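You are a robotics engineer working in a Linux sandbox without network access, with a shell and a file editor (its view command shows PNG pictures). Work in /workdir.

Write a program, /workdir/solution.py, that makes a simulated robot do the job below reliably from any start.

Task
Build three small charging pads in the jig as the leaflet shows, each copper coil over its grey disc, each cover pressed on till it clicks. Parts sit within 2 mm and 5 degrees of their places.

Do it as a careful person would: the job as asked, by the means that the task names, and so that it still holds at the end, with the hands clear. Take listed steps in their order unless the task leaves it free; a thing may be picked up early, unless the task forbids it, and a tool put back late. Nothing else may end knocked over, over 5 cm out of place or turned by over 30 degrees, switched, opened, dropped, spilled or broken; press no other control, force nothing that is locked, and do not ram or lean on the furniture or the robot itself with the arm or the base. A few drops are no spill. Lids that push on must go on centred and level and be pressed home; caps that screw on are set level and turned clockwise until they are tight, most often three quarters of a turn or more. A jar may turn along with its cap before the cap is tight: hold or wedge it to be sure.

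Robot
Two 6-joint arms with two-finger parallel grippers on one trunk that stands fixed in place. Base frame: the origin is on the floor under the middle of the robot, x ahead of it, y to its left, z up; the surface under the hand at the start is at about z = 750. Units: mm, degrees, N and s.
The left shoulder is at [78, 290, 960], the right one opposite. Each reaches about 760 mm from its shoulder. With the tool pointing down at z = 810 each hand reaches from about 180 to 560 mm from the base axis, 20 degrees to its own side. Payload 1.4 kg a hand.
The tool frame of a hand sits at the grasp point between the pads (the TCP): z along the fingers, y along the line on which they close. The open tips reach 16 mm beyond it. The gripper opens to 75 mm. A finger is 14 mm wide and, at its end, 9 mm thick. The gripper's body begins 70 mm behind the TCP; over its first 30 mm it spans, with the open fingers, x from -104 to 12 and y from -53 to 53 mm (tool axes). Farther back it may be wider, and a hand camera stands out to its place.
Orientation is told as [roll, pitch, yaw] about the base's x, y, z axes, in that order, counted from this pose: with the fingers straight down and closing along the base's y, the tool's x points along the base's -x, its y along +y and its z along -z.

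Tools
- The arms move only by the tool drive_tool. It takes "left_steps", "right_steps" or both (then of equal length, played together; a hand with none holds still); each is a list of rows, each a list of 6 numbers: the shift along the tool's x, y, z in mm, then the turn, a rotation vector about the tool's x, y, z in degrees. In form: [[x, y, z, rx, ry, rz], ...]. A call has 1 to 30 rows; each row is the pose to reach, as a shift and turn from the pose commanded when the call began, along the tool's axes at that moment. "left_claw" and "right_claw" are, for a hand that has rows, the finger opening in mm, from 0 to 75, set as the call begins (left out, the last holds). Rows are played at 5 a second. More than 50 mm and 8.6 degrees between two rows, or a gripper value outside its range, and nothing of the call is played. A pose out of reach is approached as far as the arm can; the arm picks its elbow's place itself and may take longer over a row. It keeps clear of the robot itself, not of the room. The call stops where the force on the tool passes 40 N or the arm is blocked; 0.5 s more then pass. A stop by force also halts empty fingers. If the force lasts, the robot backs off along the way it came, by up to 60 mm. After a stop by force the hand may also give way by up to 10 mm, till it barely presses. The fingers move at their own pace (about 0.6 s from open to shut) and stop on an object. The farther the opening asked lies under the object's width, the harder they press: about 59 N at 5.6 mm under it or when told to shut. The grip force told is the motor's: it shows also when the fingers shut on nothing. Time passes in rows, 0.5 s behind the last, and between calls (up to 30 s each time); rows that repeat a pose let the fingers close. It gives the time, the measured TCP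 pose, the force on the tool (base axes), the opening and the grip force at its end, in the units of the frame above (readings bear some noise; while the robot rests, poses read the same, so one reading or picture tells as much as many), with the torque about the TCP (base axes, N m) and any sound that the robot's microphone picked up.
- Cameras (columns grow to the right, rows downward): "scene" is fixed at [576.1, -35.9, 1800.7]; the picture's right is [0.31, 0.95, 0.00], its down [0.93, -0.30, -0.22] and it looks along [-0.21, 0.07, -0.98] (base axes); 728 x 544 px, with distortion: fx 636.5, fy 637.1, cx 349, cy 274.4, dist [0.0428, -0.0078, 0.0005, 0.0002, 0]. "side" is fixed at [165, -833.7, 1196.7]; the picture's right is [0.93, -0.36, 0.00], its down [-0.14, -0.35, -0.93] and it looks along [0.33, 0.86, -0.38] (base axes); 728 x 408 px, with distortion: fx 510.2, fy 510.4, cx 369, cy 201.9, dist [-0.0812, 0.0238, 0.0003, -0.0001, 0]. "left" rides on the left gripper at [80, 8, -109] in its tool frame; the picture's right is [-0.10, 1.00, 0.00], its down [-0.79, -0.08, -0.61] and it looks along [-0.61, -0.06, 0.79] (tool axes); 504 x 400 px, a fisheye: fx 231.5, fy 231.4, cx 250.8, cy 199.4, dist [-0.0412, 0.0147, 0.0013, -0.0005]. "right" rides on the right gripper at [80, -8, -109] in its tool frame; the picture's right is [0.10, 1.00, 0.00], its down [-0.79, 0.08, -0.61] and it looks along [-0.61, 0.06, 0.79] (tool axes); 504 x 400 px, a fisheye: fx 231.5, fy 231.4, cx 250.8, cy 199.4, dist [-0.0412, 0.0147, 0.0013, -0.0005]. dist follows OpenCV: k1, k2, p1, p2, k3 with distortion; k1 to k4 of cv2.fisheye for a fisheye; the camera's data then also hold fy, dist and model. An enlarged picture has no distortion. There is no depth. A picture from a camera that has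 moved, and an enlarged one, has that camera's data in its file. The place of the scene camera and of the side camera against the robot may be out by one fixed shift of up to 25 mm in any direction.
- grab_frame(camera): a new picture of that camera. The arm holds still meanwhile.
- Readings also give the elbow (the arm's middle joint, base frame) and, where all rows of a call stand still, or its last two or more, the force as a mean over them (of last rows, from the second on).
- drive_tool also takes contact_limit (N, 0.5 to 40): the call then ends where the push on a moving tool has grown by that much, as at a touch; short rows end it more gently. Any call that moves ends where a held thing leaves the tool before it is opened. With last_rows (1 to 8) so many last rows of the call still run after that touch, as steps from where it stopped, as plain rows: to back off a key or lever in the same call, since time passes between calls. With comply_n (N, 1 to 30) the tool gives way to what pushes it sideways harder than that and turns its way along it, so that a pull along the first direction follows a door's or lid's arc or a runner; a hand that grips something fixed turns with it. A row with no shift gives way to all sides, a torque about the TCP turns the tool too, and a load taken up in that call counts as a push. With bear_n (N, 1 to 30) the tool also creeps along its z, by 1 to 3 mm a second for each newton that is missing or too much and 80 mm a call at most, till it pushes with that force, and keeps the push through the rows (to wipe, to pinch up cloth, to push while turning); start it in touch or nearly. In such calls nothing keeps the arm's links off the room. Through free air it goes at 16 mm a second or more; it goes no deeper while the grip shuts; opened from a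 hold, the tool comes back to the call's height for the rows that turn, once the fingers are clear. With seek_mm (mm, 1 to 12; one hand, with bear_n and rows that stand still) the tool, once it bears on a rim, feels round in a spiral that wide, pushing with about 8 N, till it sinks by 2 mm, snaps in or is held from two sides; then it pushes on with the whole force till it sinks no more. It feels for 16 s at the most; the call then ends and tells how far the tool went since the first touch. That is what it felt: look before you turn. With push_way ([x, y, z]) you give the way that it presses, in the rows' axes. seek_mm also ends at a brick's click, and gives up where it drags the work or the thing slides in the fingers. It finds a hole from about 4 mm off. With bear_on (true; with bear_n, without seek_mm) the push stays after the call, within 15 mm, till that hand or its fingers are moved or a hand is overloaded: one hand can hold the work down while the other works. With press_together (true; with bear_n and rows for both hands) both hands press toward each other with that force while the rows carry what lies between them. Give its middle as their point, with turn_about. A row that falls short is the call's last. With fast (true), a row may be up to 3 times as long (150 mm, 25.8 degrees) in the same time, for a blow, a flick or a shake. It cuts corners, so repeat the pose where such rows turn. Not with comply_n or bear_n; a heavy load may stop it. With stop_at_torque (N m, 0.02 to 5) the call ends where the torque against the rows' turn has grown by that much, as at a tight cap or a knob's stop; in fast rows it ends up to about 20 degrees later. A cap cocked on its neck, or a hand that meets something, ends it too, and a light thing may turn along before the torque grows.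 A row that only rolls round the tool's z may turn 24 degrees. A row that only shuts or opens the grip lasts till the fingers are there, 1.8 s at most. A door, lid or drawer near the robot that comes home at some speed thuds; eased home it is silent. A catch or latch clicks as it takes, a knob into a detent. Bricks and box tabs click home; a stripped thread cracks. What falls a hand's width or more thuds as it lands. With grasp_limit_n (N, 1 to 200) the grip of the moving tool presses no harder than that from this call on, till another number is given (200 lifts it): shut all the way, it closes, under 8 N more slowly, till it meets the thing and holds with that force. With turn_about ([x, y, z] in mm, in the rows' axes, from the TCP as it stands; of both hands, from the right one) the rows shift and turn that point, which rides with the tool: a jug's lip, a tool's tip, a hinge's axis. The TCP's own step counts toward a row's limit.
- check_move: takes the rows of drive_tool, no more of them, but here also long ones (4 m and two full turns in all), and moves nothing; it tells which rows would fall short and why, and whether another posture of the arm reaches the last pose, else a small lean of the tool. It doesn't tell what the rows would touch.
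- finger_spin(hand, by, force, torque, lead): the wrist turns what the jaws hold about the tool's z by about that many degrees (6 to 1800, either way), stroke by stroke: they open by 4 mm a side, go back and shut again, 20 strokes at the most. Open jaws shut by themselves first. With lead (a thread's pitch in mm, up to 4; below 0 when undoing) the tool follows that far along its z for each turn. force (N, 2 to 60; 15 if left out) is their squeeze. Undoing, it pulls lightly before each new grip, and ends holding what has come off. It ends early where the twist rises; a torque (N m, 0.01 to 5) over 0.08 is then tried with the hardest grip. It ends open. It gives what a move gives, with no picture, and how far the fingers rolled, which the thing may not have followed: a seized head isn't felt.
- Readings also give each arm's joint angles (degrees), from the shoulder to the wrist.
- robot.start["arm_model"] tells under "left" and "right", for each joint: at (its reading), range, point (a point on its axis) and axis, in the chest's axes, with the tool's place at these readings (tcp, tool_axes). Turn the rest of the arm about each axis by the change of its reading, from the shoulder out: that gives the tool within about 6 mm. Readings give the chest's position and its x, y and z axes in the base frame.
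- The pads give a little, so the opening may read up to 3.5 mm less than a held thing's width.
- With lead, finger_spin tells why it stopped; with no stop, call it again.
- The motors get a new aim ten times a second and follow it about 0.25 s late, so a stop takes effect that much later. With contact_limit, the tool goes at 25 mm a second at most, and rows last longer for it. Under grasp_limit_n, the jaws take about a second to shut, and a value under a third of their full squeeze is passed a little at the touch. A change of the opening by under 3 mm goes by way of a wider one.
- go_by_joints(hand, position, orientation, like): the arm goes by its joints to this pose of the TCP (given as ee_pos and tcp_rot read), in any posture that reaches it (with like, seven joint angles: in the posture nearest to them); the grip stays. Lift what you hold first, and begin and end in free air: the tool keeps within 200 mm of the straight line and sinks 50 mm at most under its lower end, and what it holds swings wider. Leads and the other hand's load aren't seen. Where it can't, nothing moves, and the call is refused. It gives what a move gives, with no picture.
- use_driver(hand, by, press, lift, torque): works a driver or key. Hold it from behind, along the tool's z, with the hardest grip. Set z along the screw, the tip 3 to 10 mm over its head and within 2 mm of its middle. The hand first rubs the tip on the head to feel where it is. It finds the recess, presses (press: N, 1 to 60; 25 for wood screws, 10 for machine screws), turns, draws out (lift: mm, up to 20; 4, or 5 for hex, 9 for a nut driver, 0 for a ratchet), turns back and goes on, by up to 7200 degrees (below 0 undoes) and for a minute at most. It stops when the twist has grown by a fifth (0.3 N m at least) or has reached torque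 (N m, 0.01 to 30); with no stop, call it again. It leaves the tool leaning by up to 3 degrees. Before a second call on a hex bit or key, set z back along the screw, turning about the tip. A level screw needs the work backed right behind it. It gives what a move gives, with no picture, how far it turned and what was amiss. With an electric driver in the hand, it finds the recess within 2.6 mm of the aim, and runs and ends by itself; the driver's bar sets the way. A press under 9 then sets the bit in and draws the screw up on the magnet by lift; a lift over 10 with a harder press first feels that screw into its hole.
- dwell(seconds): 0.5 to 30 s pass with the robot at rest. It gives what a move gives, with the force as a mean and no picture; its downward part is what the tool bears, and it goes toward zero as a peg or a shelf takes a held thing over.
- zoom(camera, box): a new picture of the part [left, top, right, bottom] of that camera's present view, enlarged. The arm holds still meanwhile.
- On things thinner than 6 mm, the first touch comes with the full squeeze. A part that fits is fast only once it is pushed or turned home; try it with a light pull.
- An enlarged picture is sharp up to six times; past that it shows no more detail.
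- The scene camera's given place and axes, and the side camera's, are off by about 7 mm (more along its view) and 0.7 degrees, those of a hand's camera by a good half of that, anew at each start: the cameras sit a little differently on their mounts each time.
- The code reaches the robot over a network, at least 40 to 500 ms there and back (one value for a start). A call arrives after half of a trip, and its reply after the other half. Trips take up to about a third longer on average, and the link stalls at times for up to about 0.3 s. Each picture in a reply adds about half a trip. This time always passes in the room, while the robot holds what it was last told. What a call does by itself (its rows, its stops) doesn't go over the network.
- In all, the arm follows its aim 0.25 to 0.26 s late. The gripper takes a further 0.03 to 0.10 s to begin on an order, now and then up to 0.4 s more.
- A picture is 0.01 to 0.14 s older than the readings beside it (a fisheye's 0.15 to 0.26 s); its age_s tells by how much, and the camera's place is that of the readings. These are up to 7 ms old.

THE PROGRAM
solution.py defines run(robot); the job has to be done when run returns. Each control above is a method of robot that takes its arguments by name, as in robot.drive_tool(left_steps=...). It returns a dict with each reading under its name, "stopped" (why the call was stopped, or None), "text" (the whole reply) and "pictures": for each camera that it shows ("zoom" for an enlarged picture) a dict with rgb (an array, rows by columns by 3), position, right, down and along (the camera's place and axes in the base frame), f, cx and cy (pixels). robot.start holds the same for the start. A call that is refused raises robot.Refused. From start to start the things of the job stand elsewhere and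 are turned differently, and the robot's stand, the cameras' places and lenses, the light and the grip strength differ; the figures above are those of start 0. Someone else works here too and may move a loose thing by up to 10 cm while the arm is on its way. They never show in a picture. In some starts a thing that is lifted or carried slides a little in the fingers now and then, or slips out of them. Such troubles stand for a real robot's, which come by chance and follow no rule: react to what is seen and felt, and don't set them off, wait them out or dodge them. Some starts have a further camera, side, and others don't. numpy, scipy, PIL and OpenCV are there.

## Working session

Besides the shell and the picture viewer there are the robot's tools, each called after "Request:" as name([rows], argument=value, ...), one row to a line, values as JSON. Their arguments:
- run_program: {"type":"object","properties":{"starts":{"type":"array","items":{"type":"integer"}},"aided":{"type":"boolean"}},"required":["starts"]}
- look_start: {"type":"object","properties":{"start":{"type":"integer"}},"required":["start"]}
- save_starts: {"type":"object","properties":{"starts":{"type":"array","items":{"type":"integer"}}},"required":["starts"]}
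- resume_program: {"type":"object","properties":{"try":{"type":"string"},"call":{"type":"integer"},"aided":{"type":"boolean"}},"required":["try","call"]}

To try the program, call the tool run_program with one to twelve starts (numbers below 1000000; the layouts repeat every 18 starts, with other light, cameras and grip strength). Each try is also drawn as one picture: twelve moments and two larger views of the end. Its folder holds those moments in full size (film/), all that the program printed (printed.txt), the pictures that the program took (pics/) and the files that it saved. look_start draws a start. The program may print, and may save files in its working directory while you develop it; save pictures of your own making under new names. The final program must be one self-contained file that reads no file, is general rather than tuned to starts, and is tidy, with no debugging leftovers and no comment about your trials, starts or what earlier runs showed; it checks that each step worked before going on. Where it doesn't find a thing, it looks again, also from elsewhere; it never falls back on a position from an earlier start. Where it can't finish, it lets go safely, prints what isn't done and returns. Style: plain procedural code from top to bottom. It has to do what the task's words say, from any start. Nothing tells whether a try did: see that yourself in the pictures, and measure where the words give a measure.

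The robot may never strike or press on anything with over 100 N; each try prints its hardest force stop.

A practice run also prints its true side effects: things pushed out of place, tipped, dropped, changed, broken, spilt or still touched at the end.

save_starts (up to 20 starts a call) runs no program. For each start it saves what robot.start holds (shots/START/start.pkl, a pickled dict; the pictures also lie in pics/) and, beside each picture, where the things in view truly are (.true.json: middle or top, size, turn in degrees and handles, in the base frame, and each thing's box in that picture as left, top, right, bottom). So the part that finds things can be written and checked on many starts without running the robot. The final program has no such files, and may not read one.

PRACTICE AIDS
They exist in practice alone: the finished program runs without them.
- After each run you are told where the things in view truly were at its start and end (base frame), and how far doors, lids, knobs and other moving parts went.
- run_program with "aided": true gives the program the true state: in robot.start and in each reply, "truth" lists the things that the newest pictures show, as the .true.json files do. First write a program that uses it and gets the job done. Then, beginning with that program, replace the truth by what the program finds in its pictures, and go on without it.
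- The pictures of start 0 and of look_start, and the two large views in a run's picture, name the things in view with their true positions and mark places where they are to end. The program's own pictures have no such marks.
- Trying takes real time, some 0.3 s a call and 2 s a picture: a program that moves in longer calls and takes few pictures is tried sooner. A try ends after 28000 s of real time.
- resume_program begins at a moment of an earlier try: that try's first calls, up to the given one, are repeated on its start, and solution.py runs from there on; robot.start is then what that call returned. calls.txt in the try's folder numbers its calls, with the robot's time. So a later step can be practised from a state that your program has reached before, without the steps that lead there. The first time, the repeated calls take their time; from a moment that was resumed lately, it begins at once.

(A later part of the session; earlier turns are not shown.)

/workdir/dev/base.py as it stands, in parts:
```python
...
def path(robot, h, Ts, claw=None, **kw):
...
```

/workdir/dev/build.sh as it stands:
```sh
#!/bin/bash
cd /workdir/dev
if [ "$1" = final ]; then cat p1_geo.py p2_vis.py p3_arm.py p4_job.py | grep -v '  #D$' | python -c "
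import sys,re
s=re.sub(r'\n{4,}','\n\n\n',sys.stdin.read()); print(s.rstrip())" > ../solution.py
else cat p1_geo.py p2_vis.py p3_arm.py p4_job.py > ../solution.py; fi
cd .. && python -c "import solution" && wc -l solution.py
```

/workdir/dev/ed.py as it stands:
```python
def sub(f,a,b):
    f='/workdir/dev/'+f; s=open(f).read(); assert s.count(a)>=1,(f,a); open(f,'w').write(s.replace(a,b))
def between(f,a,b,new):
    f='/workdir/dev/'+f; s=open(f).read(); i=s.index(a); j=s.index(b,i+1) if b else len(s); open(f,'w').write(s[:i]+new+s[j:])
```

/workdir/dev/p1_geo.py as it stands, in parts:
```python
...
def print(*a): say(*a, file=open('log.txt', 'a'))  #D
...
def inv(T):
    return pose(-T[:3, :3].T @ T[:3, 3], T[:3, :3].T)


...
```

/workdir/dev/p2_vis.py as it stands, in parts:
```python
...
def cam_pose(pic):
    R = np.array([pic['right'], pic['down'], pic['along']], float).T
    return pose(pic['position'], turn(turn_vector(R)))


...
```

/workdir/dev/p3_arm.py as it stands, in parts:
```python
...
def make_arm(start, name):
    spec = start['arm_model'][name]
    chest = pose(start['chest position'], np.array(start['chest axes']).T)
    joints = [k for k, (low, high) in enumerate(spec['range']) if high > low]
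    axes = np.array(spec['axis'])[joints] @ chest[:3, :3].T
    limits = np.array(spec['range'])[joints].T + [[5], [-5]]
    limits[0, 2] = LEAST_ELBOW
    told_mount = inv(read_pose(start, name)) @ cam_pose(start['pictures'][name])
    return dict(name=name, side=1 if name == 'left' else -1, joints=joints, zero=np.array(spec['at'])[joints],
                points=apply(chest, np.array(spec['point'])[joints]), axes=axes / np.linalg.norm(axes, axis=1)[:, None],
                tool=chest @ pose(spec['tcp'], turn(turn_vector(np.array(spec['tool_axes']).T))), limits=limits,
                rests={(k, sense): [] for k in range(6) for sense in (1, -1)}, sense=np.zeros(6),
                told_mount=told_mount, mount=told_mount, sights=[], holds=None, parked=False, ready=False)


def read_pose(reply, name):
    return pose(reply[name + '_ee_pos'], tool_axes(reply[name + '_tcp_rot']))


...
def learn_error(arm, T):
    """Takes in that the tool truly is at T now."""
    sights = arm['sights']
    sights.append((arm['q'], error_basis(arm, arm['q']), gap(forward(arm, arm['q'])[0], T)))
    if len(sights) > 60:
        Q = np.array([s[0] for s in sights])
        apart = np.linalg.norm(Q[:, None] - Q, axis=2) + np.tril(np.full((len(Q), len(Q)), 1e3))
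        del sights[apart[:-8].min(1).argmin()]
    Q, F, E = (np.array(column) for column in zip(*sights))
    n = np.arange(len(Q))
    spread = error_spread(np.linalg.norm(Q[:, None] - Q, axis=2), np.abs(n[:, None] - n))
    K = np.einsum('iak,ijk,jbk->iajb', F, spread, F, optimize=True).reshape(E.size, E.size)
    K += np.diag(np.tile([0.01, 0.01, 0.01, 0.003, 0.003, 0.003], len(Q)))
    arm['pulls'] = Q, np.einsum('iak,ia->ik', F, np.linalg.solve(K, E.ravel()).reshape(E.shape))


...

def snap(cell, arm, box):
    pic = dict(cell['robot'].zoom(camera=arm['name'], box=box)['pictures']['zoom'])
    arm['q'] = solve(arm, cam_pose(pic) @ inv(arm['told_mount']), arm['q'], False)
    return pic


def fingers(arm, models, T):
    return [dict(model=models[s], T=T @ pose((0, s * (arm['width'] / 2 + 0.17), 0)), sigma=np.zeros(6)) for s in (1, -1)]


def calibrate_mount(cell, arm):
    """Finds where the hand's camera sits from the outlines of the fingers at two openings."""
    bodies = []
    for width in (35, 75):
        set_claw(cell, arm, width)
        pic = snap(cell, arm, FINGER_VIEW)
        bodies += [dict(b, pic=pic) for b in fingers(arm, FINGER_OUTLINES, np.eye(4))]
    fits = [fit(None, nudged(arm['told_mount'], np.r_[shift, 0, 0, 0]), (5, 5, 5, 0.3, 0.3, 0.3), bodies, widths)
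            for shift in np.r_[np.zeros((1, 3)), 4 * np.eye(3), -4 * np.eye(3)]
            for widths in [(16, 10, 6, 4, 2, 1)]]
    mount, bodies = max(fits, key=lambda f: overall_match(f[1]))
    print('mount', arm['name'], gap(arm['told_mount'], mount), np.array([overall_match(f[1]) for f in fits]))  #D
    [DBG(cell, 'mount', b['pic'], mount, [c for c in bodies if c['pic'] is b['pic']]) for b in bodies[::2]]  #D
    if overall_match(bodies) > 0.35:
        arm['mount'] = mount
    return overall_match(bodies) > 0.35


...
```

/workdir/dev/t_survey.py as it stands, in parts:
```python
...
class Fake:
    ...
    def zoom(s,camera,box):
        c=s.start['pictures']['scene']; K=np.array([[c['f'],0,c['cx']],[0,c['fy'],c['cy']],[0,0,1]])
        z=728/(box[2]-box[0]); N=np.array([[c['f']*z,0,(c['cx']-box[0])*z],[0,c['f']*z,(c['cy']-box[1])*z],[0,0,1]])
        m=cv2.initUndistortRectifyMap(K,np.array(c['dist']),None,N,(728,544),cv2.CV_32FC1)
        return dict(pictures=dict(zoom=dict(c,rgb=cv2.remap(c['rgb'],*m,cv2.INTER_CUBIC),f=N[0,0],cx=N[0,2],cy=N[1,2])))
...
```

```bash
cd /workdir; tail -n +12 runs/014*/log.txt | sed -E 's/ +/ /g; s/(off \[[^]]*\]).*/\1/' | cut -c1-170
```

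```text
 look 5 l 0.68 [0.68 0.68 0.68 0.25] off [-28.21 -8.17 0.66 -1.21 2.17 0.95]
== shell [269.29 300.72 766. ] nest 0 left pitch 0 [2.09 2.09 2.09 3.09 3.09 3.09 4.09 4.09 4.09]
 move 57.5s dq [-48.8 -29.78 55.24 -26.39 2.68 36.96] miss [ 0.22 -0.43 0.19 -0.12 0.05 -0.15] [ 0.07 -0.7 0.87]
 look 6 l 0.58 [0.58 0.58 0.58] off [-9.29 0.3 4.55 -0.67 -0.53 -0.21]
 move 61.7s dq [ 0.79 9.57 2.06 -10.97 0.59 1.32] miss [-0.24 0.27 0.18 0.31 -0.08 0. ] [-3.36 0.07 -1.4 ]
 look 7 l 0.57 [0.57 0.57] off [ 0.51 0.5 -0.13 -0.16 -0.11 0.09]
 servo [ 1.46 2.17 1.47 0.57 0.39 -0.43]
 servo [ 1.46 2.17 -14.53 0.57 0.39 -0.43]
 move 65.7s dq [ 0.52 2.69 1.19 -4.46 0. 0. ] miss [-0.1 0.06 -0.15 0.08 -0.1 0.08] [0.67 0.26 0.23]
 look 8 l 0.57 off [-0.05 -0.13 0.24 -0.02 0.01 -0.05]
 servo [ 0.87 -1.51 -0.48 0.03 0.24 0.02]
 move 68.4s dq [0.09 0. 0.2 0. 0. 0. ] miss [-0.03 -0.23 0.13 -0.1 -0.1 0.08] [ 0.28 -0.13 0.57]
 look 9 l 0.56 off [ 0.01 -0.14 -0. -0.01 0. -0.03]
 servo [ 0.83 -1.49 -0.48 0.04 0.24 0.08]
 move 71.3s dq [0.09 0. 0.2 0. 0. 0. ] miss [-0.02 -0.22 0.12 -0.11 -0.11 0.06] [ 0.3 -0.18 0.55]
 look 10 l 0.56 off [-0.14 -0.02 0.06 -0. 0.02 -0.02]
 servo [ 0.82 -1.49 -0.45 0.03 0.24 0.11]
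 move 74.0s dq [0.08 0. 0.19 0. 0. 0. ] miss [ 0.02 -0.25 0.14 -0.07 -0.11 0.09] [ 0.16 -0.41 0.64]
 look 11 l 0.56 off [ 0.11 0.01 -0.09 0.02 -0.02 0. ]
 servo [ 0.71 -1.5 -0.45 0.04 0.23 0.14]
 move 76.8s dq [0. 0. 0.19 0. 0. 0. ] miss [ 0.11 -0.27 0.15 -0.1 -0.11 0.02] [ 0.19 -0.73 0.65]
 look 12 l 0.57 off [ 0.11 0.25 -0.1 0. -0.05 0.02]
 servo [ 0.75 -1.58 -0.44 0.03 0.23 0.13]
 move 79.6s dq [0. 0. 0.2 0. 0. 0. ] miss [ 0.07 -0.21 0.1 -0.14 -0.11 0. ] [ 0.59 -0.51 0.59]
 look 13 l 0.56 off [-0.07 -0.1 0.12 0.01 0.04 0.01]
 servo [ 0.79 -1.7 -0.48 0.02 0.21 0.13]
 move 82.5s dq [0. 0. 0.22 0. 0. 0. ] miss [ 0.06 -0.23 0.09 -0.07 -0.11 0.1 ] [ 0.51 -0.5 0.71]
 look 14 l 0.57 off [-0.05 0.01 -0. -0. 0.01 -0.02]
 servo [ 0.8 -1.73 -0.48 0.02 0.21 0.12]
 move 85.1s dq [0. 0. 0.22 0. 0. 0. ] miss [ 0.02 -0.2 0.07 -0.09 -0.11 0.04] [ 0.55 -0.3 0.61]
 look 15 l 0.57 off [ 0. -0.31 0.08 0. -0.01 -0.03]
 servo [ 0.83 -1.8 -0.46 0. 0.2 0.12]
 closed 55.1
 look 16 l 0.54 off [-0.2 0.44 -0.22 -0.12 -0.09 0.02]
 move 92.2s dq [-0.04 -4.86 -1.83 6.68 -0.01 -0.02] miss [0.23 0.25 0.13 0.01 0.01 0.17] [-1.5 -1.27 -1.34]
 look 17 l 0.61 [0.61 0.61] off [-0.1 0.58 -0.15 -0.03 0. 0.15]
 grip vs plan [ 0.86 -0.15 0.27 0.42 -0.05 0.08] after lift [ 0.03 -0.04 -0.05 0.22 0.01 0.04] width 55.1
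 move 99.6s dq [ 49.33 16.23 -30.64 13.98 0.08 -37.7 ] miss [-0.01 -0.13 0.32 -0.16 0.09 0.15] [-0.64 0.78 -0.46]
 look 18 l 0.63 [0.63 0.63 0.63] off [-0.29 1.34 -0.72 0.36 0.21 -0.11]
 move 104.0s dq [ 0.19 3.46 2.27 -6.22 -0.2 0.09] miss [ 0.03 0.45 -0.53 0.18 0.13 0.01] [ 1.34 -0.78 -0.78]
 look 19 l 0.61 [0.61 0.61] off [ 0.74 0.48 -0.2 0.03 -0.16 0.06]
 servo [ 2.2 -0.43 -6.24 0.14 -0.32 -0.04]
 move 108.1s dq [ 0. 1.14 0. -0.37 -0.31 0. ] miss [-0.01 -0.44 0.02 -0.34 0.06 0. ] [ 2.2 -1.44 2.11]
 look 20 l 0.60 off [-0.13 -0.07 0.39 0.04 -0.01 -0.03]
 servo [ 2.67 -1.44 -2.38 -0.05 -0.3 -0. ]
 move 111.2s dq [ 0. 0.29 0.28 0. -0.13 0. ] miss [-0.01 -0.02 0.38 0. -0.09 0. ] [-2.17 1.43 -0.98]
 look 21 l 0.59 off [-0.1 0.07 -0.27 -0.08 0.02 0.01]
 servo [-2.22 1.01 1.12 0.23 0.71 0.03]
 move 114.1s dq [ 0. -0.26 0. -0.37 0. -0.29] miss [-0.01 0.21 0.05 0.05 -0.08 -0.2 ] [-1.06 0.77 -1.23]
 look 22 l 0.59 off [-0.1 0.22 -0.27 0.06 0.02 0.01]
 servo [-1.17 0.55 1.25 0.09 0.76 0.48]
 move 117.2s dq [ 0. -0.3 0. 0. 0.19 0.53] miss [ 0. -0.12 0.05 0.01 -0.14 -0.11] [-0.26 -0.25 0.56]
 look 23 l 0.59 off [ 0.04 -0.57 0.32 -0.09 -0.07 -0.06]
 servo [ 0.05 -0.52 -1.04 -0.01 0.02 -0. ]
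 move 120.5s dq [ 0. 1.59 0. -1.11 0.1 0. ] miss [ 0.04 -0.1 0.07 -0.17 0.15 0.02] [ 0.51 -0.19 0.19]
 look 24 l 0.59 off [-0.47 -0.21 0.6 0.01 0.13 -0.05]
 down 0.5 [ 0.81 -0.35 0.18 0.3 0.62 -0.09] lowest 0.00 [-1.5 1.6 2.4]
 move 123.4s dq [0. 0. 0. 0. 0. 0.] miss [ 0.04 -0.09 0.08 0.01 -0.08 -0.04] [-0.51 -0.13 0.28]
 move 127.8s dq [-0.05 -3.31 -1.51 4.78 -0.01 -0.05] miss [-0.13 0.07 -0.11 0.08 0.01 -0.03] [0.71 0.48 0.01]
 look 25 l 0.59 [0.59 0.59] off [-0.13 -0.18 -0.28 0.05 -0.05 -0.06]
 placed [ 0.74 -0.35 0.18 0.06 0.55 -0.01] match 0.50
CHECKPOINT 127.8
== shell [369.47 295.71 766. ] nest 1 left pitch 0 [3.1 3.1 4.1 4.1]
 move 135.7s dq [-44.58 -6.14 2.5 3.47 -0.09 42.23] miss [ 0.03 0.35 -0.39 -0.55 0.07 -0.19] [ 3.86 0.49 -0.57]
 look 26 l 0.60 [0.6 0.6] off [ 0.77 -2.15 -0.11 0.03 -0.03 0. ]
 move 139.4s dq [-0.25 4.24 3.95 -7.55 -0.12 0.19] miss [ 0.04 -0.03 0.46 -0.02 -0.05 0.19] [-2.85 -0.78 -1.32]
 look 27 l 0.60 [0.6 0.6] off [ 0.18 -0.4 0.05 0.05 0. -0.02]
 servo [-0.4 1.73 1.27 0.41 0.03 -0.16]
 servo [ -0.4 1.73 -14.73 0.41 0.03 -0.16]
 move 143.3s dq [ 0. 2.06 0.87 -3.32 0. 0. ] miss [ 0.03 0.26 -0.61 0.52 -0.1 -0. ] [ 1.34 -0.32 0.61]
 look 28 l 0.58 off [-0.23 0.01 -0.1 -0.03 0.04 0.01]
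 servo [ 0.36 -1.84 -0.67 0.22 -0. -0.16]
 move 145.9s dq [ 0. 0. 0.21 0. 0. -0.33] miss [ 0.09 -0.19 0.19 -0.1 -0.09 -0.01] [-0.31 -0.83 0.47]
 look 29 l 0.57 off [ 0.6 -0.08 0.23 -0. -0.1 0. ]
 servo [ 0.39 -1.51 -0.66 0.22 0.02 0.29]
 move 148.6s dq [0. 0. 0.2 0. 0. 0. ] miss [ 0.11 -0.19 0.12 -0.13 -0.09 0.11] [ 0.4 -0.9 0.69]
 look 30 l 0.59 off [ 0.04 -0.04 -0.04 0.01 -0.01 0.01]
 servo [ 0.43 -1.64 -0.72 0.2 0.01 0.28]
 move 151.2s dq [0. 0. 0.22 0. 0. 0. ] miss [ 0.13 -0.18 0.1 -0.11 -0.09 0.12] [ 0.52 -0.98 0.75]
 look 31 l 0.58 off [ 0.04 0.05 0.05 0.02 -0.02 -0.01]
 servo [ 0.49 -1.77 -0.78 0.17 -0.01 0.27]
 move 154.1s dq [0. 0. 0.24 0. 0. 0. ] miss [ 0.1 -0.22 0.15 -0.23 -0.11 0.09] [ 0.74 -0.87 0.8 ]
 look 32 l 0.58 off [-0.03 -0.06 -0.08 0.01 0.02 -0.01]
 servo [ 0.55 -1.87 -0.81 0.15 -0.02 0.26]
 move 156.8s dq [0. 0. 0.25 0. 0. 0. ] miss [ 0.14 -0.19 0.08 -0.08 -0.09 0.12] [ 0.49 -1.07 0.83]
 look 33 l 0.58 off [ 0.12 0.15 -0.03 0.01 -0.04 0.02]
 servo [ 0.57 -1.76 -0.85 0.18 -0.02 0.25]
 move 159.6s dq [0. 0. 0.25 0. 0. 0. ] miss [ 0.13 -0.19 0.08 -0.14 -0.09 0.12] [ 0.73 -0.96 0.83]
 look 34 l 0.58 off [-0.01 0.05 0.08 0. -0. 0. ]
 servo [ 0.61 -1.83 -0.93 0.18 -0.02 0.25]
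 move 162.2s dq [0. 0. 0.28 0. 0. 0.23] miss [ 0.11 -0.21 0.06 -0.11 -0.09 0.17] [ 0.88 -0.82 1.03]
 look 35 l 0.58 off [-0.02 0.03 -0.07 0.03 -0.01 -0.02]
 servo [ 0.6 -1.89 -1.04 0.24 -0.03 -0.09]
```

```bash
cd /workdir/dev; cat > /tmp/e3.py <<'EOF'
import sys; sys.path.insert(0,'/workdir/dev')
from ed import *
between('p3_arm.py',"def snap(","def fingers(",'''def snap(cell, arm, box):
    return dict(cell['robot'].zoom(camera=arm['name'], box=box)['pictures']['zoom'])


''')
sub('p3_arm.py',"    told_mount = inv(read_pose(start, name)) @ cam_pose(start['pictures'][name])\n","")
sub('p3_arm.py',"told_mount=told_mount, mount=told_mount, sights=[], holds=None, parked=False, ready=False)","mount=inv(read_pose(start, name)) @ cam_pose(start['pictures'][name]),\n                sights=[], holds=None, parked=False, ready=False)")
sub('p3_arm.py',"arm['told_mount']","arm['mount']")
sub('p3_arm.py',"""for shift in np.r_[np.zeros((1, 3)), 4 * np.eye(3), -4 * np.eye(3)]
            for widths in [(16, 10, 6, 4, 2, 1)]]""","for shift in ((0, 0, 0), (3, 3, 0), (-3, -3, 0))]")
sub('p3_arm.py',"(5, 5, 5, 0.3, 0.3, 0.3), bodies, widths)","(5, 5, 5, 0.3, 0.3, 0.3), bodies, (16, 10, 6, 4, 2, 1))")
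sub('p3_arm.py',"np.tile([0.01, 0.01, 0.01, 0.003, 0.003, 0.003], len(Q))","np.tile([0.005, 0.005, 0.005, 0.002, 0.002, 0.002], len(Q))")
EOF
python /tmp/e3.py && ./build.sh
cat > lg.sh <<'EOF'
#!/bin/bash
# lg.sh RUN : short summary ; lg.sh RUN pattern n : n lines from pattern
f=$(ls -d /workdir/runs/$1*/ | head -1)log.txt
if [ -z "$2" ]; then grep -E "^==|down|placed|closed|grip vs|STOP|SOUND|touch|pressed|cover \[|FAIL|NOTE" $f; else grep -m1 -A$3 -- "$2" $f; fi | sed -E 's/ +/ /g; s/\[ /[/g; s/ \]/]/g' | cut -c1-${4:-170}
EOF
chmod +x lg.sh
```

```text
1092 solution.py
```

Request:
run_program(starts=[4], aided=true)

```text
start 4: the program ran to its end; ended at 1522 s after 748 calls; force stops 0; side effects: none; picture: runs/015_start4/film.png
truly, at the start (base frame, mm): bottom shell middle [299.0, 305.0, 771.0], turned -3.0 degrees; ferrite disc middle [493.0, 192.0, 767.0], turned -89.0 degrees; copper coil middle [495.0, -36.0, 767.0], turned -89.0 degrees; circuit board middle [417.0, 101.0, 768.0], turned -89.0 degrees; bottom shell middle [399.0, 300.0, 771.0], turned -3.0 degrees; ferrite disc middle [494.0, 116.0, 767.0], turned -89.0 degrees; copper coil middle [496.0, -112.0, 767.0], turned -89.0 degrees; circuit board middle [418.0, 1.0, 768.0], turned -89.0 degrees; bottom shell middle [499.0, 295.0, 771.0], turned -3.0 degrees; ferrite disc middle [494.0, 40.0, 767.0], turned -89.0 degrees; copper coil middle [497.0, -188.0, 767.0], turned -89.0 degrees; circuit board middle [419.0, -99.0, 768.0], turned -89.0 degrees; top cover middle [264.0, -307.0, 771.0], turned -1.0 degrees; top cover middle [364.0, -308.0, 771.0], turned -1.0 degrees; top cover middle [464.0, -309.0, 771.0], turned -1.0 degrees; shell board middle [399.0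, 307.0, 758.0], turned -93.0 degrees
truly, at the end (base frame, mm): bottom shell middle [300.0, 90.0, 773.0], turned -90.0 degrees; ferrite disc middle [316.0, 90.0, 773.0], turned -79.0 degrees; copper coil middle [316.0, -109.0, 775.0], turned -123.0 degrees; circuit board middle [281.0, 90.0, 774.0], turned -90.0 degrees; bottom shell middle [300.0, -10.0, 773.0], turned -90.0 degrees; ferrite disc middle [317.0, -10.0, 773.0], turned -64.0 degrees; copper coil middle [317.0, -10.0, 775.0], turned -113.0 degrees; circuit board middle [281.0, -9.0, 774.0], turned -90.0 degrees; bottom shell middle [300.0, -110.0, 773.0], turned -90.0 degrees; ferrite disc middle [316.0, -109.0, 773.0], turned -57.0 degrees; copper coil middle [316.0, 90.0, 775.0], turned -102.0 degrees; circuit board middle [281.0, -110.0, 774.0], turned -90.0 degrees; top cover middle [306.0, 90.0, 776.0], turned -90.0 degrees; top cover middle [306.0, -10.0, 776.0], turned -90.0 degrees; top cover middle [306.0, -110.0, 776.0], turned -90.0 degrees; post cap middle [275.0, 445.0, 757.0], turned -90.0 degrees
```

```bash
cd /workdir; dev/lg.sh 015 | cut -c1-130; grep -A16 "PRESS" runs/015*/log.txt | grep -vE "^right|elbow|joint|chest" | head -60
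```

```text
== shell [269.29 300.73 766.] nest 0 left pitch 0 [2.09 2.09 2.09 3.09 3.09 3.09 4.09 4.09 4.09]
 closed 55.3
 grip vs plan [-0.56 -0.17 -0.2 -0.88 -0.42 0.15] after lift [0.07 0.03 -0.15 -0.53 0.15 -0.] width 55.3
 down 0.5 [2.09 -1.2 3.89 0.04 0.16 -0.03] lowest 0.00 [-3.9 2.1 5.4]
 down 6 [1.58 -0.88 3.55 -0. 0.34 -0.13] lowest 0.00 [-4.9 4.4 9.1]
 down 12 [0.93 -0.42 -0.35 0.11 0.77 -0.05] lowest 0.00 [0.9 0.6 11.7]
 placed [1. -0.36 0. 0.09 0.66 0.04] match 0.49
== shell [369.5 295.73 766.] nest 1 left pitch 0 [3.1 3.1 4.1 4.1]
 closed 55.3
 grip vs plan [-0.04 -0.17 0.39 1. -0.46 0.47] after lift [0.09 0. -0.16 0.87 0.08 0.01] width 55.3
 down 0.5 [1.52 -2.21 4.06 -0.97 0.91 0.06] lowest 0.00 [5.5 -5.3 2.2]
 down 0.5 [1.08 -1.22 4.72 0.17 -1.1 0.03] lowest 0.00 [-2. 1. 3.3]
 down 6 [0.63 -0.16 -0.16 0.25 0.45 0.1] lowest 0.00 [-5.6 6.4 6.4]
 placed [0.75 -0.43 -0.15 -0.02 0.79 0.] match 0.46
== shell [469.83 290.08 766.] nest 2 left pitch 0 [4.1]
 closed 55.1
 grip vs plan [0.12 -0.11 -0.23 0.39 -0.08 0.16] after lift [-0.04 -0.01 0.13 0.37 -0.05 -0.] width 55.1
 down 0.5 [0.28 0.15 0.47 0.48 0.37 -0.02] lowest 0.00 [-4.7 6.9 3.2]
 placed [0.61 -0.03 0.19 0.08 0.3 0.05] match 0.46
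== disc [462.74 180.68 766.] nest 0 left pitch 10 [14.2 14.2 14.2 14.48 14.48 14.48 14.86 14.86 14.86]
 closed 43.6
 grip vs plan [-1.64 -0.21 1.01 0.26 -0.69 -0.12] after lift [-0.33 0.11 -0.02 0.17 0.82 -0.02] width 43.6
 down 0.5 [-0.85 0.36 1.97 -0.28 -0.06 0.29] lowest 1.12 [-2.2 2.3 2.9]
 placed [-0.54 -0.39 -0.05 0.28 0.29 -0.02] match 0.31
== disc [463.39 104.25 766.] nest 1 left pitch 10 [14.48 14.48 14.87 14.87]
 closed 43.8
 grip vs plan [-0.7 -0.08 -0.42 0.09 -0.4 -0.77] after lift [-0.24 0.01 -0. 0.06 0.59 0.01] width 43.8
 down 0.5 [-0.25 -0.32 3.52 -0.51 -1.79 -0.07] lowest 2.08 [-2.4 3.7 3.]
 down 6 [-0.31 -0.33 3.37 -0.86 -2.19 -0.03] lowest 2.08 [-4.8 5.8 6.7]
 down 12 [-0.25 -0.37 3.35 -1.14 -2.53 -0.05] lowest 2.08 [-3.4 6.1 9.5]
 placed [-0.19 0.52 -0.13 -0.12 0.4 0.07] match 0.32
== disc [463.93 28.34 766.] nest 2 left pitch 10 [14.87]
 closed 43.5
 grip vs plan [-1.65 -0.13 -0.63 0.6 0.41 0.07] after lift [-0.19 -0.02 0.02 0.27 0.35 -0.04] width 43.5
 down 0.5 [0.9 -1.75 6.2 -1.84 -0.93 0.] lowest 2.78 [-3.4 6.4 3.4]
 down 6 [0.96 -1.89 6.23 -1.98 -0.85 -0.06] lowest 2.78 [-5.6 9.3 4.2]
 down 12 [0.98 -2.03 6.21 -2.03 -0.63 -0.05] lowest 2.78 [-5.2 9.4 6.8]
 down 0.5 [-0.53 0.62 5.34 -0.15 0.26 0.25] lowest 2.78 [-5.3 7.5 2.2]
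 down 6 [-0.43 -0.1 4.71 -0.2 -0.25 -0.14] lowest 2.78 [-6.5 10.2 4.1]
 down 12 [-0.45 -0.32 4.8 0.13 -0.28 -0.22] lowest 2.78 [-6.8 11.3 5.3]
 down 0.5 [-0.26 -0.18 5.4 0.99 1.09 -0.23] lowest 2.78 [-1.2 2.5 2.4]
 down 6 [-0.43 -0.33 5.31 0.8 0.68 -0.13] lowest 2.78 [-2.6 5. 4.9]
 down 12 [-0.73 -0.44 4.72 -0.45 -0.37 -0.14] lowest 2.78 [4.2 -7.6 6.5]
 down 0.5 [-1.06 -0.16 4.62 -0.77 -0.25 -0.25] lowest 2.78 [6.7 -8.4 3.8]
 down 6 [-1.04 -0.3 4.73 -1.21 -0.85 -0.24] lowest 2.78 [-1.2 2.7 4.]
 down 12 [-1. -0.36 4.7 -1.54 -1.18 -0.23] lowest 2.78 [-1.2 1.4 8.3]
 placed [-0.38 0.31 -0.3 0.06 0.17 -0.02] match 0.31
== coil [465.09 -199.04 766.] nest 0 right pitch 10 [14.17 14.17 14.17 14.41 14.41 14.41 14.76 14.76 14.76]
 closed 38.7
 grip vs plan [-0.48 -0.16 -0.11 -0.06 0.28 -0.67] after lift [-0.34 0.07 -0.11 0.68 0.36 -0.13] width 38.7
 down 0.5 [-0.1 -0.07 3.05 0.29 -0.2 0.08] lowest 1.75 [-3.5 -5. 3.6]
 down 6 [-0.07 -0.07 2.92 0.19 -0.07 0.09] lowest 1.75 [-2.5 -4.3 4.1]
 down 12 [-0.1 -0.06 2.83 0.09 -0. 0.1] lowest 1.75 [-1.2 -2.2 8.5]
 down 0.5 [0.08 -0.03 3.49 0.44 -0.43 0.06] lowest 1.75 [-3. -5. 2.6]
 down 6 [0.07 0. 3.37 0.48 -0.21 0.07] lowest 1.75 [-3. -4. 5.4]
 down 12 [0.08 0.01 3.37 0.45 -0.21 0.1] lowest 1.75 [-2.8 -3.4 7.8]
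 down 0.5 [-0.65 -1.19 3.58 0.43 -0.13 0.08] lowest 1.75 [-3.4 -4.7 2.1]
 down 6 [-0.63 -1.13 3.47 0.42 0.02 0.02] lowest 1.75 [-3.3 -4.5 5.5]
 down 12 [-0.58 -0.96 3.31 0.42 0.16 0.02] lowest 1.75 [-6.4 -8. 7.5]
 down 0.5 [-0.05 -0.2 3.64 0.44 -0.21 0.09] lowest 1.75 [-2.7 -2.5 3.1]
 down 6 [-0.04 -0.18 3.46 0.45 -0.1 0.06] lowest 1.75 [-4.4 -7.9 5.4]
 down 12 [-0.05 -0.15 3.4 0.4 -0.03 0.05] lowest 1.75 [-5.2 -6.7 6.6]
 placed [2.8 1.12 1.92 -1.22 1.14 0.03] match 0.38
== coil [464.41 -124.28 766.] nest 1 right pitch 10 [14.41 14.41 14.76 14.76]
 closed 39.3
 grip vs plan [-0.02 -0.21 -0.13 -0.52 0.61 0.18] after lift [-0.43 0.11 -0.15 0.2 0.53 -0.03] width 39.3
 down 0.5 [-0.06 0.22 3.25 0.8 0.89 0.2] lowest 1.97 [-1.5 -1.4 3.1]
 down 6 [-0.19 0.11 3.09 0.68 1.25 0.22] lowest 1.97 [-2.9 -3.5 7.]
 down 12 [-0.15 0.21 3.01 -0.11 1.57 0.32] lowest 1.97 [-4.1 -7.1 9.1]
 down 0.5 [-1.38 0.56 3.44 0.02 0.57 0.25] lowest 1.97 [4.2 2.9 1.8]
 down 6 [-1.38 0.62 3.35 -0.14 0.63 0.25] lowest 1.97 [-3. -5.2 5.8]
 down 12 [-1.42 0.71 3.3 -0.46 1.05 0.24] lowest 1.97 [-5.3 -6.6 10.]
 down 0.5 [0.13 0.61 3.85 -0.35 0.07 0.1] lowest 1.97 [-3.9 -4. 4.6]
 down 6 [0.1 0.62 3.72 -0.64 1.07 0.23] lowest 1.97 [-5.5 -5.6 7.9]
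 down 12 [0.17 0.51 3.33 -0.34 2.79 0.25] lowest 1.97 [2.7 1.1 12.4]
 down 0.5 [-0.45 -0.72 4. 0.14 1.77 -0.05] lowest 1.97 [-3.5 -4.6 3.6]
 down 6 [-0.3 -0.46 3.89 0.1 0.32 0.29] lowest 1.97 [3.7 2.5 6.6]
 down 12 [-0.46 -0.27 3.87 -0. 0.36 0.23] lowest 1.97 [-5. -5.3 12.3]
 placed [-0.84 0.04 0.05 -0.07 -0.13 -0.18] match 0.64
== coil [463.72 -48.61 766.] nest 2 right pitch 10 [14.75]
 closed 38.8
 grip vs plan [-1.34 -0.2 -0.49 -0.49 -0.46 0.4] after lift [-0.52 0.01 -0.23 0.88 0.13 -0.16] width 38.8
 down 0.5 [-0.15 0.01 3.67 -0.26 0.31 0.14] lowest 2.24 [-3.5 -2.1 4.1]
 down 6 [-0.22 0.01 3.53 -0.21 0.84 0.11] lowest 2.24 [-4.8 -3.7 7.6]
 down 12 [-0.1 -0.04 3.31 -0.52 1.37 0.13] lowest 2.24 [-0.2 0.9 14.9]
 down 0.5 [-0.79 -0.5 3.53 -0.19 0.82 0.14] lowest 2.24 [-2.5 -2.4 4.3]
 down 6 [-0.82 -0.49 3.29 -0.16 1.25 0.15] lowest 2.24 [-5.5 -4.6 9.9]
 down 12 [-0.8 -0.47 3.13 0.03 1.01 0.18] lowest 2.24 [0.5 0.5 17.8]
 placed [-0.53 0.19 -0.4 -0.06 0.32 0.2] match 0.60
== board [387.82 -111. 766.] nest 2 right pitch 0 [3.89 3.89 3.89 4.37 4.37 4.37 3.78 3.78 3.78]
 closed 43.0
 grip vs plan [-1.26 0.06 -0.38 0.26 0.04 -1.3] after lift [0.07 -0. 0.08 0.16 0.35 0.05] width 43.0
 down 0.5 [-0.2 -0.28 3.72 -0.32 -0.41 0.29] lowest 2.07 [-3.6 -3.3 5.2]
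 down 6 [-0.2 -0.27 3.57 -0.79 0.07 0.33] lowest 2.07 [-4.4 -2.2 9.]
 down 12 [-0.19 -0.24 3.6 -1.04 0.6 0.3] lowest 2.07 [-4.1 -5.1 12.8]
 down 0.5 [-0.41 -0.26 3.76 -0.79 -0.02 0.11] lowest 2.07 [-4.4 -1.7 4.8]
 down 6 [-0.45 -0.25 3.74 -0.85 0.08 0.1] lowest 2.07 [-4.3 -2.7 10.4]
 down 12 [-0.42 -0.24 3.75 -1.11 0.64 0.18] lowest 2.07 [-4.1 -3.3 13.2]
 down 0.5 [-0.54 -0.14 3.9 -0.75 0.44 0.09] lowest 2.07 [-3.8 -2.7 5.2]
 down 6 [-0.56 -0.13 3.86 -0.84 0.63 0.14] lowest 2.07 [-4.5 -2.7 9.3]
 down 12 [-0.56 -0.1 3.84 -0.89 0.65 0.22] lowest 2.07 [0.2 0.7 14.4]
 down 0.5 [-0.66 -0.19 3.95 -0.59 0.58 0.16] lowest 2.07 [-4.3 -3.5 5.3]
 down 6 [-0.67 -0.21 3.92 -0.87 0.74 0.28] lowest 2.07 [-3.8 -3.7 9.]
 down 12 [-0.66 -0.2 3.9 -0.76 0.56 0.2] lowest 2.07 [4.2 2.1 15.1]
 placed [-0.29 -0.24 0. 0.06 0.5 0.16] match 0.47
== board [386.61 89.4 766.] nest 0 left pitch 0 [3.89 3.89 4.37 4.37]
 closed 43.2
 grip vs plan [0.41 -0.02 0.57 0.13 0.2 -1.16] after lift [-0.01 -0.05 0.07 0.08 0.77 0.08] width 43.2
 down 0.5 [0.26 -0.18 2.36 0.12 0.05 0.23] lowest 1.27 [-0.4 2.1 5.]
 down 6 [0.23 -0.19 2.42 0.06 -0.21 0.25] lowest 1.27 [-4. 4.9 7.5]
 down 12 [0.14 -0.18 2.37 -0.08 -0.26 0.16] lowest 1.27 [-3.1 4.1 12.1]
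 placed [0.21 -0.19 0.01 0.06 0.27 -0.08] match 0.44
== board [387.53 -11.03 766.] nest 1 right pitch 0 [4.37]
 closed 42.8
 grip vs plan [0.92 0.03 0.75 0.27 0.85 -0.61] after lift [-0.02 -0.03 0.06 0.14 0.44 0.06] width 42.8
 down 0.5 [-0.39 -0.02 2.47 -0.94 -0.08 0.54] lowest 1.10 [-2. -3.7 2.8]
 down 6 [-0.29 -0. 2.55 -1.15 0.09 0.58] lowest 1.10 [-4.9 -6.6 6.2]
 down 12 [-0.37 -0.03 2.41 -0.93 0.39 0.41] lowest 1.10 [3. 2.8 11.]
 placed [-0.3 -0.03 0.06 0.07 0.34 -0.12] match 0.48
== cover [231.94 -319.1 766.] nest 0 right pitch 0 [1.73 1.73 1.73 2.72 2.72 2.72 3.72 3.72 3.72]
 closed 55.4
 grip vs plan [0.06 -0.21 -0.78 0.36 -0.05 0.23] after lift [0.08 0.01 -0.12 0.36 0.05 -0.01] width 55.4
 down 0.5 [1.66 2.17 2.1 0.19 -0.32 0.12] lowest 0.00 [-7. -9. 2.7]
 down 0.5 [-0.27 -0.51 1.24 -0.08 -0.28 0.05] lowest 0.00 [-4.9 -5.5 2.3]
 down 6 [-0.13 -0.52 1.24 -0.07 -0.27 -0.01] lowest 0.00 [-6.4 -7.4 5.4]
 down 12 [-0.3 -0.5 1.24 -0.28 -0.16 -0.06] lowest 0.00 [-7. -9.8 6.3]
 down 0.5 [-0.17 -0.44 1.22 0.36 -0.66 -0.11] lowest 0.00 [5.4 6.7 2.4]
 down 6 [-0.16 -0.41 1.2 0.42 -0.67 -0.05] lowest 0.00 [-5.5 -8.4 4.5]
 down 12 [-0.14 -0.36 1.19 0.39 -0.67 -0.06] lowest 0.00 [-3.2 -4.8 7.8]
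 down 0.5 [0.04 0.44 1.15 0.75 -0.85 0.08] lowest 0.00 [-2.2 -3.9 2.2]
SOUND heard: snap
 down 6 [0.04 0.21 0.62 0.77 -0.76 0.21] lowest 0.00 [-2.1 -3.3 5.4]
 placed [0.21 0.16 -0.12 0.06 -0.52 0.23] match 0.70
== cover [331.99 -320.36 766.] nest 1 right pitch 0 [2.73 2.73 3.72 3.72]
 closed 55.3
 grip vs plan [-0.06 -0.05 -0.09 -0.73 0.07 0.76] after lift [0.09 -0.04 -0.16 -0.11 0.07 -0.04] width 55.3
SOUND heard: snap
 down 0.5 [-0.14 0.01 -0.04 -0.31 -0.34 -0.04] lowest 0.00 [-2.8 -4.1 2.7]
 placed [0.52 0.11 -0.5 -0.24 -0.52 -0.01] match 0.73
== cover [431.91 -321.61 766.] nest 2 right pitch 0 [3.72]
 closed 55.5
 grip vs plan [-0.36 -0.15 -0.21 0.13 0.8 -0.06] after lift [0.02 0.02 0.04 0.08 0.09 0.08] width 55.5
 down 0.5 [-0.14 0.03 0.83 -0.46 -0.02 0.12] lowest 0.00 [-1.4 -1.6 3.3]
 placed [0.02 0.05 0.67 -0.21 -0.57 0.09] match 0.76
 touch [-1.05 0.33 1. 0.12 0.26 -0.32] [-0.8 -1.8 5.9]
 pressed [-0.9 0.31 0.83 -0.07 0.38 -0.3] [0.7 -1.5 13.2]
 cover [0.25 -0.07 -0.9 0.51 -0.46 0.19]
 touch [0.2 0.45 1.12 -0.03 -0.05 0.03] [-0.5 0.6 5.]
 pressed [0.25 0.22 0.65 -0.64 0.4 -0.38] [-3.2 3.4 21.9]
 cover [0.08 -0.41 -0.86 0.41 -0.69 -0.2]
 touch [0.92 -0.07 1.04 -0.16 0.17 0.01] [2. 0.1 5.5]
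 pressed [1.15 -0.07 0.43 -0.43 0.54 -0.02] [-2.6 4.9 29.7]
 cover [0.21 -0.36 -0.82 0.27 -0.63 -0.27]
 touch [-2.13 2.11 1.03 0.32 0.36 -0.19] [-1.3 1.1 4.3]
 pressed [-1.79 2.12 0.77 -0.25 0.94 0.1] [-1.4 0.5 12.1]
 cover [0.15 -0.08 -0.77 0.12 -0.36 0.06]
 touch [0.1 -0.66 0.79 -0.46 0.06 0.14] [0.4 -0.4 4.8]
 pressed [0.2 -0.66 0.33 -0.7 0.22 -0.09] [-2.4 3.9 21.2]
 cover [0.13 -0.06 -0.86 0.1 -0.52 0.03]
 touch [0.98 -0.77 0.69 0.03 0.15 0.21] [0.8 -0.5 5.7]
 pressed [1.31 -0.61 0.11 -0.84 1.04 -0.05] [-3.5 7. 29.]
 cover [0.07 0.15 -0.99 0.12 -0.45 0.17]
SOUND heard: snap
 touch [-1.44 -0.96 1.2 -0.17 0.22 -0.09] [-0.1 -2. 5.1]
 pressed [-1.39 -0.84 1.04 -0.18 0.3 -0.01] [-2.2 -2.9 12.5]
 cover [-0.15 0.66 -0.39 -0.64 0.02 0.73]
 touch [-0.74 -0.54 1.32 -0.23 0.37 0.02] [1.5 1. 6.2]
 pressed [-0.66 -0.53 0.88 0.12 0.5 -0.04] [-2.1 -1. 21.4]
 cover [0.06 0.75 -0.52 -0.6 -0.24 0.77]
 touch [0.57 -0.02 1.48 -0.26 0.13 -0.22] [5.4 1.9 -0.2]
 pressed [0.62 0.05 0.75 -0.19 -0.01 -0.18] [-3.2 -4. 29.2]
 cover [0.05 0.68 -0.38 -0.61 -0.23 0.72]
  PRESS 10 time: 1345.6
left_ee_pos: [305.9, 87.0, 796.0]
left_tcp_rot: [1.1, -2.1, -1.0]
left_contact_force: [0.7, -1.5, 13.2]
left_mean force: [0.01, -0.88, 10.83]
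left_torque: [0.11, 0.07, -0.07]
left_gripper_width: 0.2
left_gripper_force: 46.2
--
  PRESS 20 time: 1364.9
left_ee_pos: [305.3, 84.7, 795.2]
left_tcp_rot: [0.5, -1.9, -1.4]
left_contact_force: [-3.2, 3.4, 21.9]
left_mean force: [-2.06, 2.73, 17.74]
left_torque: [0.03, -0.02, 0.1]
left_gripper_width: 0.2
left_gripper_force: 45.4
--
  PRESS 30 time: 1381.0
left_ee_pos: [305.6, 84.8, 792.6]
left_tcp_rot: [1.0, -1.6, -0.8]
left_contact_force: [-2.6, 4.9, 29.7]
left_mean force: [-1.31, 2.81, 22.41]
left_torque: [-0.02, 0.0, 0.05]
left_gripper_width: 0.2
left_gripper_force: 46.1
--
  PRESS 10 time: 1405.2
left_ee_pos: [303.6, -14.9, 797.6]
left_tcp_rot: [0.2, -1.7, -0.8]
left_contact_force: [-1.4, 0.5, 12.1]
left_mean force: [-1.31, 1.46, 9.55]
left_torque: [0.15, -0.01, 0.01]
left_gripper_width: 0.2
left_gripper_force: 46.1
--
  PRESS 20 time: 1422.1
left_ee_pos: [304.4, -18.9, 796.3]
left_tcp_rot: [-0.1, -2.5, -1.4]
left_contact_force: [-2.4, 3.9, 21.2]
left_mean force: [-1.15, 2.18, 15.26]
left_torque: [0.19, 0.09, 0.17]
left_gripper_width: 0.2
left_gripper_force: 46.0
--
  PRESS 30 time: 1443.0
left_ee_pos: [305.1, -18.7, 795.5]
left_tcp_rot: [-0.1, -1.7, -1.6]
left_contact_force: [-3.5, 7.0, 29.0]
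left_mean force: [-0.78, 2.3, 18.64]
left_torque: [0.06, -0.05, 0.23]
left_gripper_width: 0.2
left_gripper_force: 45.7
--
  PRESS 10 time: 1477.5
left_ee_pos: [286.3, 464.5, 960.9]
left_tcp_rot: [3.6, 0.5, -1.1]
left_contact_force: [-1.7, -0.7, 0.5]
left_mean force: [-1.91, -0.78, -0.6]
left_torque: [0.04, 0.01, 0.0]
```

```bash
cd /workdir/dev
cat > an5.py <<'EOF'
import pickle,sys,glob,numpy as np
np.set_printoptions(precision=2,suppress=True,linewidth=200)
def load(run,name='follows'):
    f=open(glob.glob(f'/workdir/runs/{run}*/{name}.pkl')[0],'rb'); M=[]
    while True:
        try: M.append(pickle.load(f))
        except EOFError: return M
if __name__=='__main__':
  for arm in ('left','right'):
    M=[m for m in load(sys.argv[1]) if m['name']==arm]
    prev=np.zeros(6); rows=[]
    for m in M:
        if not m['push']:
            for k in np.flatnonzero(m['sense']): rows.append((k,m['sense'][k],abs(m['goal'][k]-m['start'][k]),prev[k]*m['sense'][k],m['sense'][k]*(m['aim'][k]-m['q'][k]),m['sense'][k]*(m['q'][k]-m['goal'][k]),m['n'],m['q'][1],m['q'][2],abs(m['last'][k])))
        prev=np.where(m['sense'],m['sense'],prev)
    R=np.array(rows); print(arm,len(M))
    for k in range(6):
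      for s in (1,-1):
        out=''
        for lo,hi in ((0,.25),(.25,.6),(.6,2),(2,8),(8,200)):
            r=R[(R[:,0]==k)&(R[:,1]==s)&(R[:,2]>=lo)&(R[:,2]<hi)]
            out+=' | %2d lag %.2f±%.2f over %+.2f±%.2f'%(len(r),r[:,4].mean(),r[:,4].std(),r[:,5].mean(),r[:,5].std()) if len(r)>1 else ' | '+' '*32
        print('J%d%+d'%(k+1,s),out)
EOF
python an5.py 015; grep -n -B3 "placed \[ 2.8" ../runs/015*/log.txt | cut -c1-200
```

```text
left 154
J1+1  |  3 lag 0.41±0.13 over -0.02±0.06 |  3 lag 0.43±0.15 over -0.08±0.23 |  2 lag 0.49±0.01 over -0.13±0.06 |                                  | 11 lag 0.37±0.12 over -0.02±0.11
J1-1  | 14 lag 0.38±0.08 over +0.01±0.07 |  2 lag 0.43±0.09 over -0.08±0.12 |                                  |                                  |  9 lag 0.39±0.03 over -0.05±0.07
J2+1  |  5 lag 1.37±0.16 over -0.15±0.06 |  4 lag 1.24±0.20 over +0.05±0.15 | 15 lag 1.29±0.29 over -0.12±0.22 | 16 lag 1.19±0.28 over -0.05±0.24 | 10 lag 1.11±0.22 over +0.05±0.23
J2-1  |                                  |  4 lag 1.86±0.28 over -0.28±0.13 |  7 lag 1.66±0.44 over +0.00±0.51 | 15 lag 1.57±0.41 over -0.08±0.32 |  8 lag 1.30±0.27 over +0.23±0.24
J3+1  |                                  | 16 lag 0.58±0.33 over -0.03±0.35 |  7 lag 0.51±0.14 over +0.14±0.19 | 19 lag 0.51±0.46 over +0.08±0.50 |  7 lag 0.65±0.22 over -0.07±0.21
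J3-1  |                                  |  6 lag 0.70±0.21 over +0.04±0.30 | 13 lag 0.83±0.26 over -0.08±0.32 |  7 lag 0.92±0.20 over -0.16±0.15 | 10 lag 0.76±0.29 over -0.00±0.31
J4+1  |  3 lag 0.49±0.17 over -0.06±0.17 |  3 lag 0.45±0.21 over +0.02±0.27 |  3 lag 0.68±0.23 over -0.05±0.29 | 19 lag 0.56±0.27 over +0.02±0.31 | 11 lag 0.66±0.09 over -0.03±0.09
J4-1  |                                  | 14 lag 0.72±0.21 over -0.12±0.24 | 13 lag 0.57±0.28 over +0.09±0.23 | 22 lag 0.70±0.26 over +0.02±0.27 |  8 lag 0.79±0.18 over -0.09±0.17
J5+1  | 16 lag 0.82±0.12 over -0.01±0.10 |  9 lag 0.76±0.13 over -0.07±0.12 |  8 lag 0.71±0.20 over +0.06±0.20 |  3 lag 0.67±0.13 over +0.00±0.11 |  2 lag 0.79±0.10 over -0.02±0.05
J5-1  | 12 lag 0.73±0.06 over +0.01±0.05 |  4 lag 0.56±0.32 over +0.17±0.31 |  5 lag 0.56±0.30 over +0.12±0.32 |  2 lag 0.87±0.01 over -0.17±0.04 |  2 lag 0.78±0.00 over -0.03±0.01
J6+1  | 16 lag 0.66±0.13 over +0.00±0.15 | 15 lag 0.62±0.11 over +0.04±0.11 |  3 lag 0.61±0.09 over -0.02±0.02 |                                  | 11 lag 0.64±0.10 over -0.02±0.10
J6-1  | 30 lag 0.61±0.11 over +0.04±0.12 |  7 lag 0.59±0.11 over +0.05±0.11 |                                  |                                  |  9 lag 0.57±0.13 over +0.04±0.14
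right 186
J1+1  |  5 lag 0.43±0.04 over +0.03±0.05 |  6 lag 0.61±0.12 over -0.13±0.07 |  2 lag 0.42±0.00 over +0.13±0.08 |                                  | 11 lag 0.48±0.08 over -0.06±0.08
J1-1  | 14 lag 0.39±0.08 over +0.00±0.08 |  3 lag 0.38±0.13 over +0.07±0.14 |                                  |                                  | 10 lag 0.43±0.07 over -0.04±0.10
J2+1  |  2 lag 1.19±0.02 over -0.10±0.03 |  3 lag 1.03±0.05 over +0.23±0.16 | 13 lag 1.22±0.24 over -0.04±0.19 | 18 lag 1.15±0.26 over +0.07±0.28 |  9 lag 1.38±0.33 over -0.14±0.30
J2-1  |                                  | 10 lag 1.93±0.20 over -0.05±0.26 | 16 lag 1.65±0.44 over -0.02±0.31 | 18 lag 1.40±0.24 over +0.07±0.25 | 11 lag 1.22±0.29 over +0.29±0.29
J3+1  |  3 lag 0.30±0.08 over +0.32±0.21 | 15 lag 0.59±0.20 over -0.07±0.18 |  7 lag 0.57±0.26 over -0.12±0.20 | 20 lag 0.40±0.29 over +0.06±0.30 |  9 lag 0.43±0.13 over +0.10±0.11
J3-1  |                                  |                                  | 11 lag 1.01±0.24 over -0.14±0.21 | 10 lag 0.77±0.20 over +0.14±0.32 | 11 lag 0.97±0.50 over -0.16±0.53
J4+1  |                                  |                                  |                                  | 19 lag 0.67±0.25 over -0.04±0.30 | 12 lag 0.66±0.24 over +0.03±0.25
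J4-1  |  5 lag 0.62±0.13 over -0.09±0.13 |  5 lag 0.47±0.23 over +0.01±0.21 |  9 lag 0.46±0.16 over +0.04±0.18 | 27 lag 0.46±0.20 over +0.00±0.21 |  9 lag 0.43±0.19 over +0.10±0.18
J5+1  | 11 lag 0.60±0.20 over +0.08±0.22 | 14 lag 0.65±0.30 over +0.09±0.28 |  8 lag 0.67±0.21 over +0.06±0.21 |                                  |  2 lag 0.77±0.06 over -0.10±0.01
J5-1  |  9 lag 0.63±0.32 over +0.10±0.25 | 12 lag 0.68±0.26 over +0.03±0.28 |  4 lag 0.37±0.26 over +0.32±0.26 |                                  |  2 lag 0.78±0.04 over -0.22±0.14
J6+1  | 10 lag 0.56±0.14 over +0.05±0.13 |  9 lag 0.62±0.15 over -0.00±0.20 |  2 lag 0.58±0.01 over +0.03±0.13 |                                  | 12 lag 0.68±0.11 over -0.11±0.12
J6-1  | 17 lag 0.59±0.09 over +0.03±0.11 |  8 lag 0.61±0.14 over +0.05±0.17 |  2 lag 0.75±0.10 over -0.11±0.18 |                                  | 10 lag 0.71±0.18 over -0.12±0.17
474-   move 635.9s dq [0. 0. 0. 0. 0. 0.] miss [-0.04 -0.12 -0.39  0.29 -0.02 -0.07] [1.  1.  2.6]
475-   move 640.1s dq [ 0.01 -2.05 -2.28  4.31 -0.   -0.04] miss [-0.09 -0.12  0.23 -0.4  -0.06 -0.  ] [ 0.89  0.26 -0.02]
476-  look 155 r 0.54 [0.54 0.54] off [-0.47  0.12 -0.97 -0.07 -0.04  0.01] pe:0.89/56 di:0.34/50 di:0.45/77 co:0.38/79 bo:0.55/85 bo:0.45/77 bo:0.52/111 ji:0.62/406 ra:0.90/27 sh:0.47/225 sh:0.52/291
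477:  placed [ 2.8   1.12  1.92 -1.22  1.14  0.03] match 0.38
```

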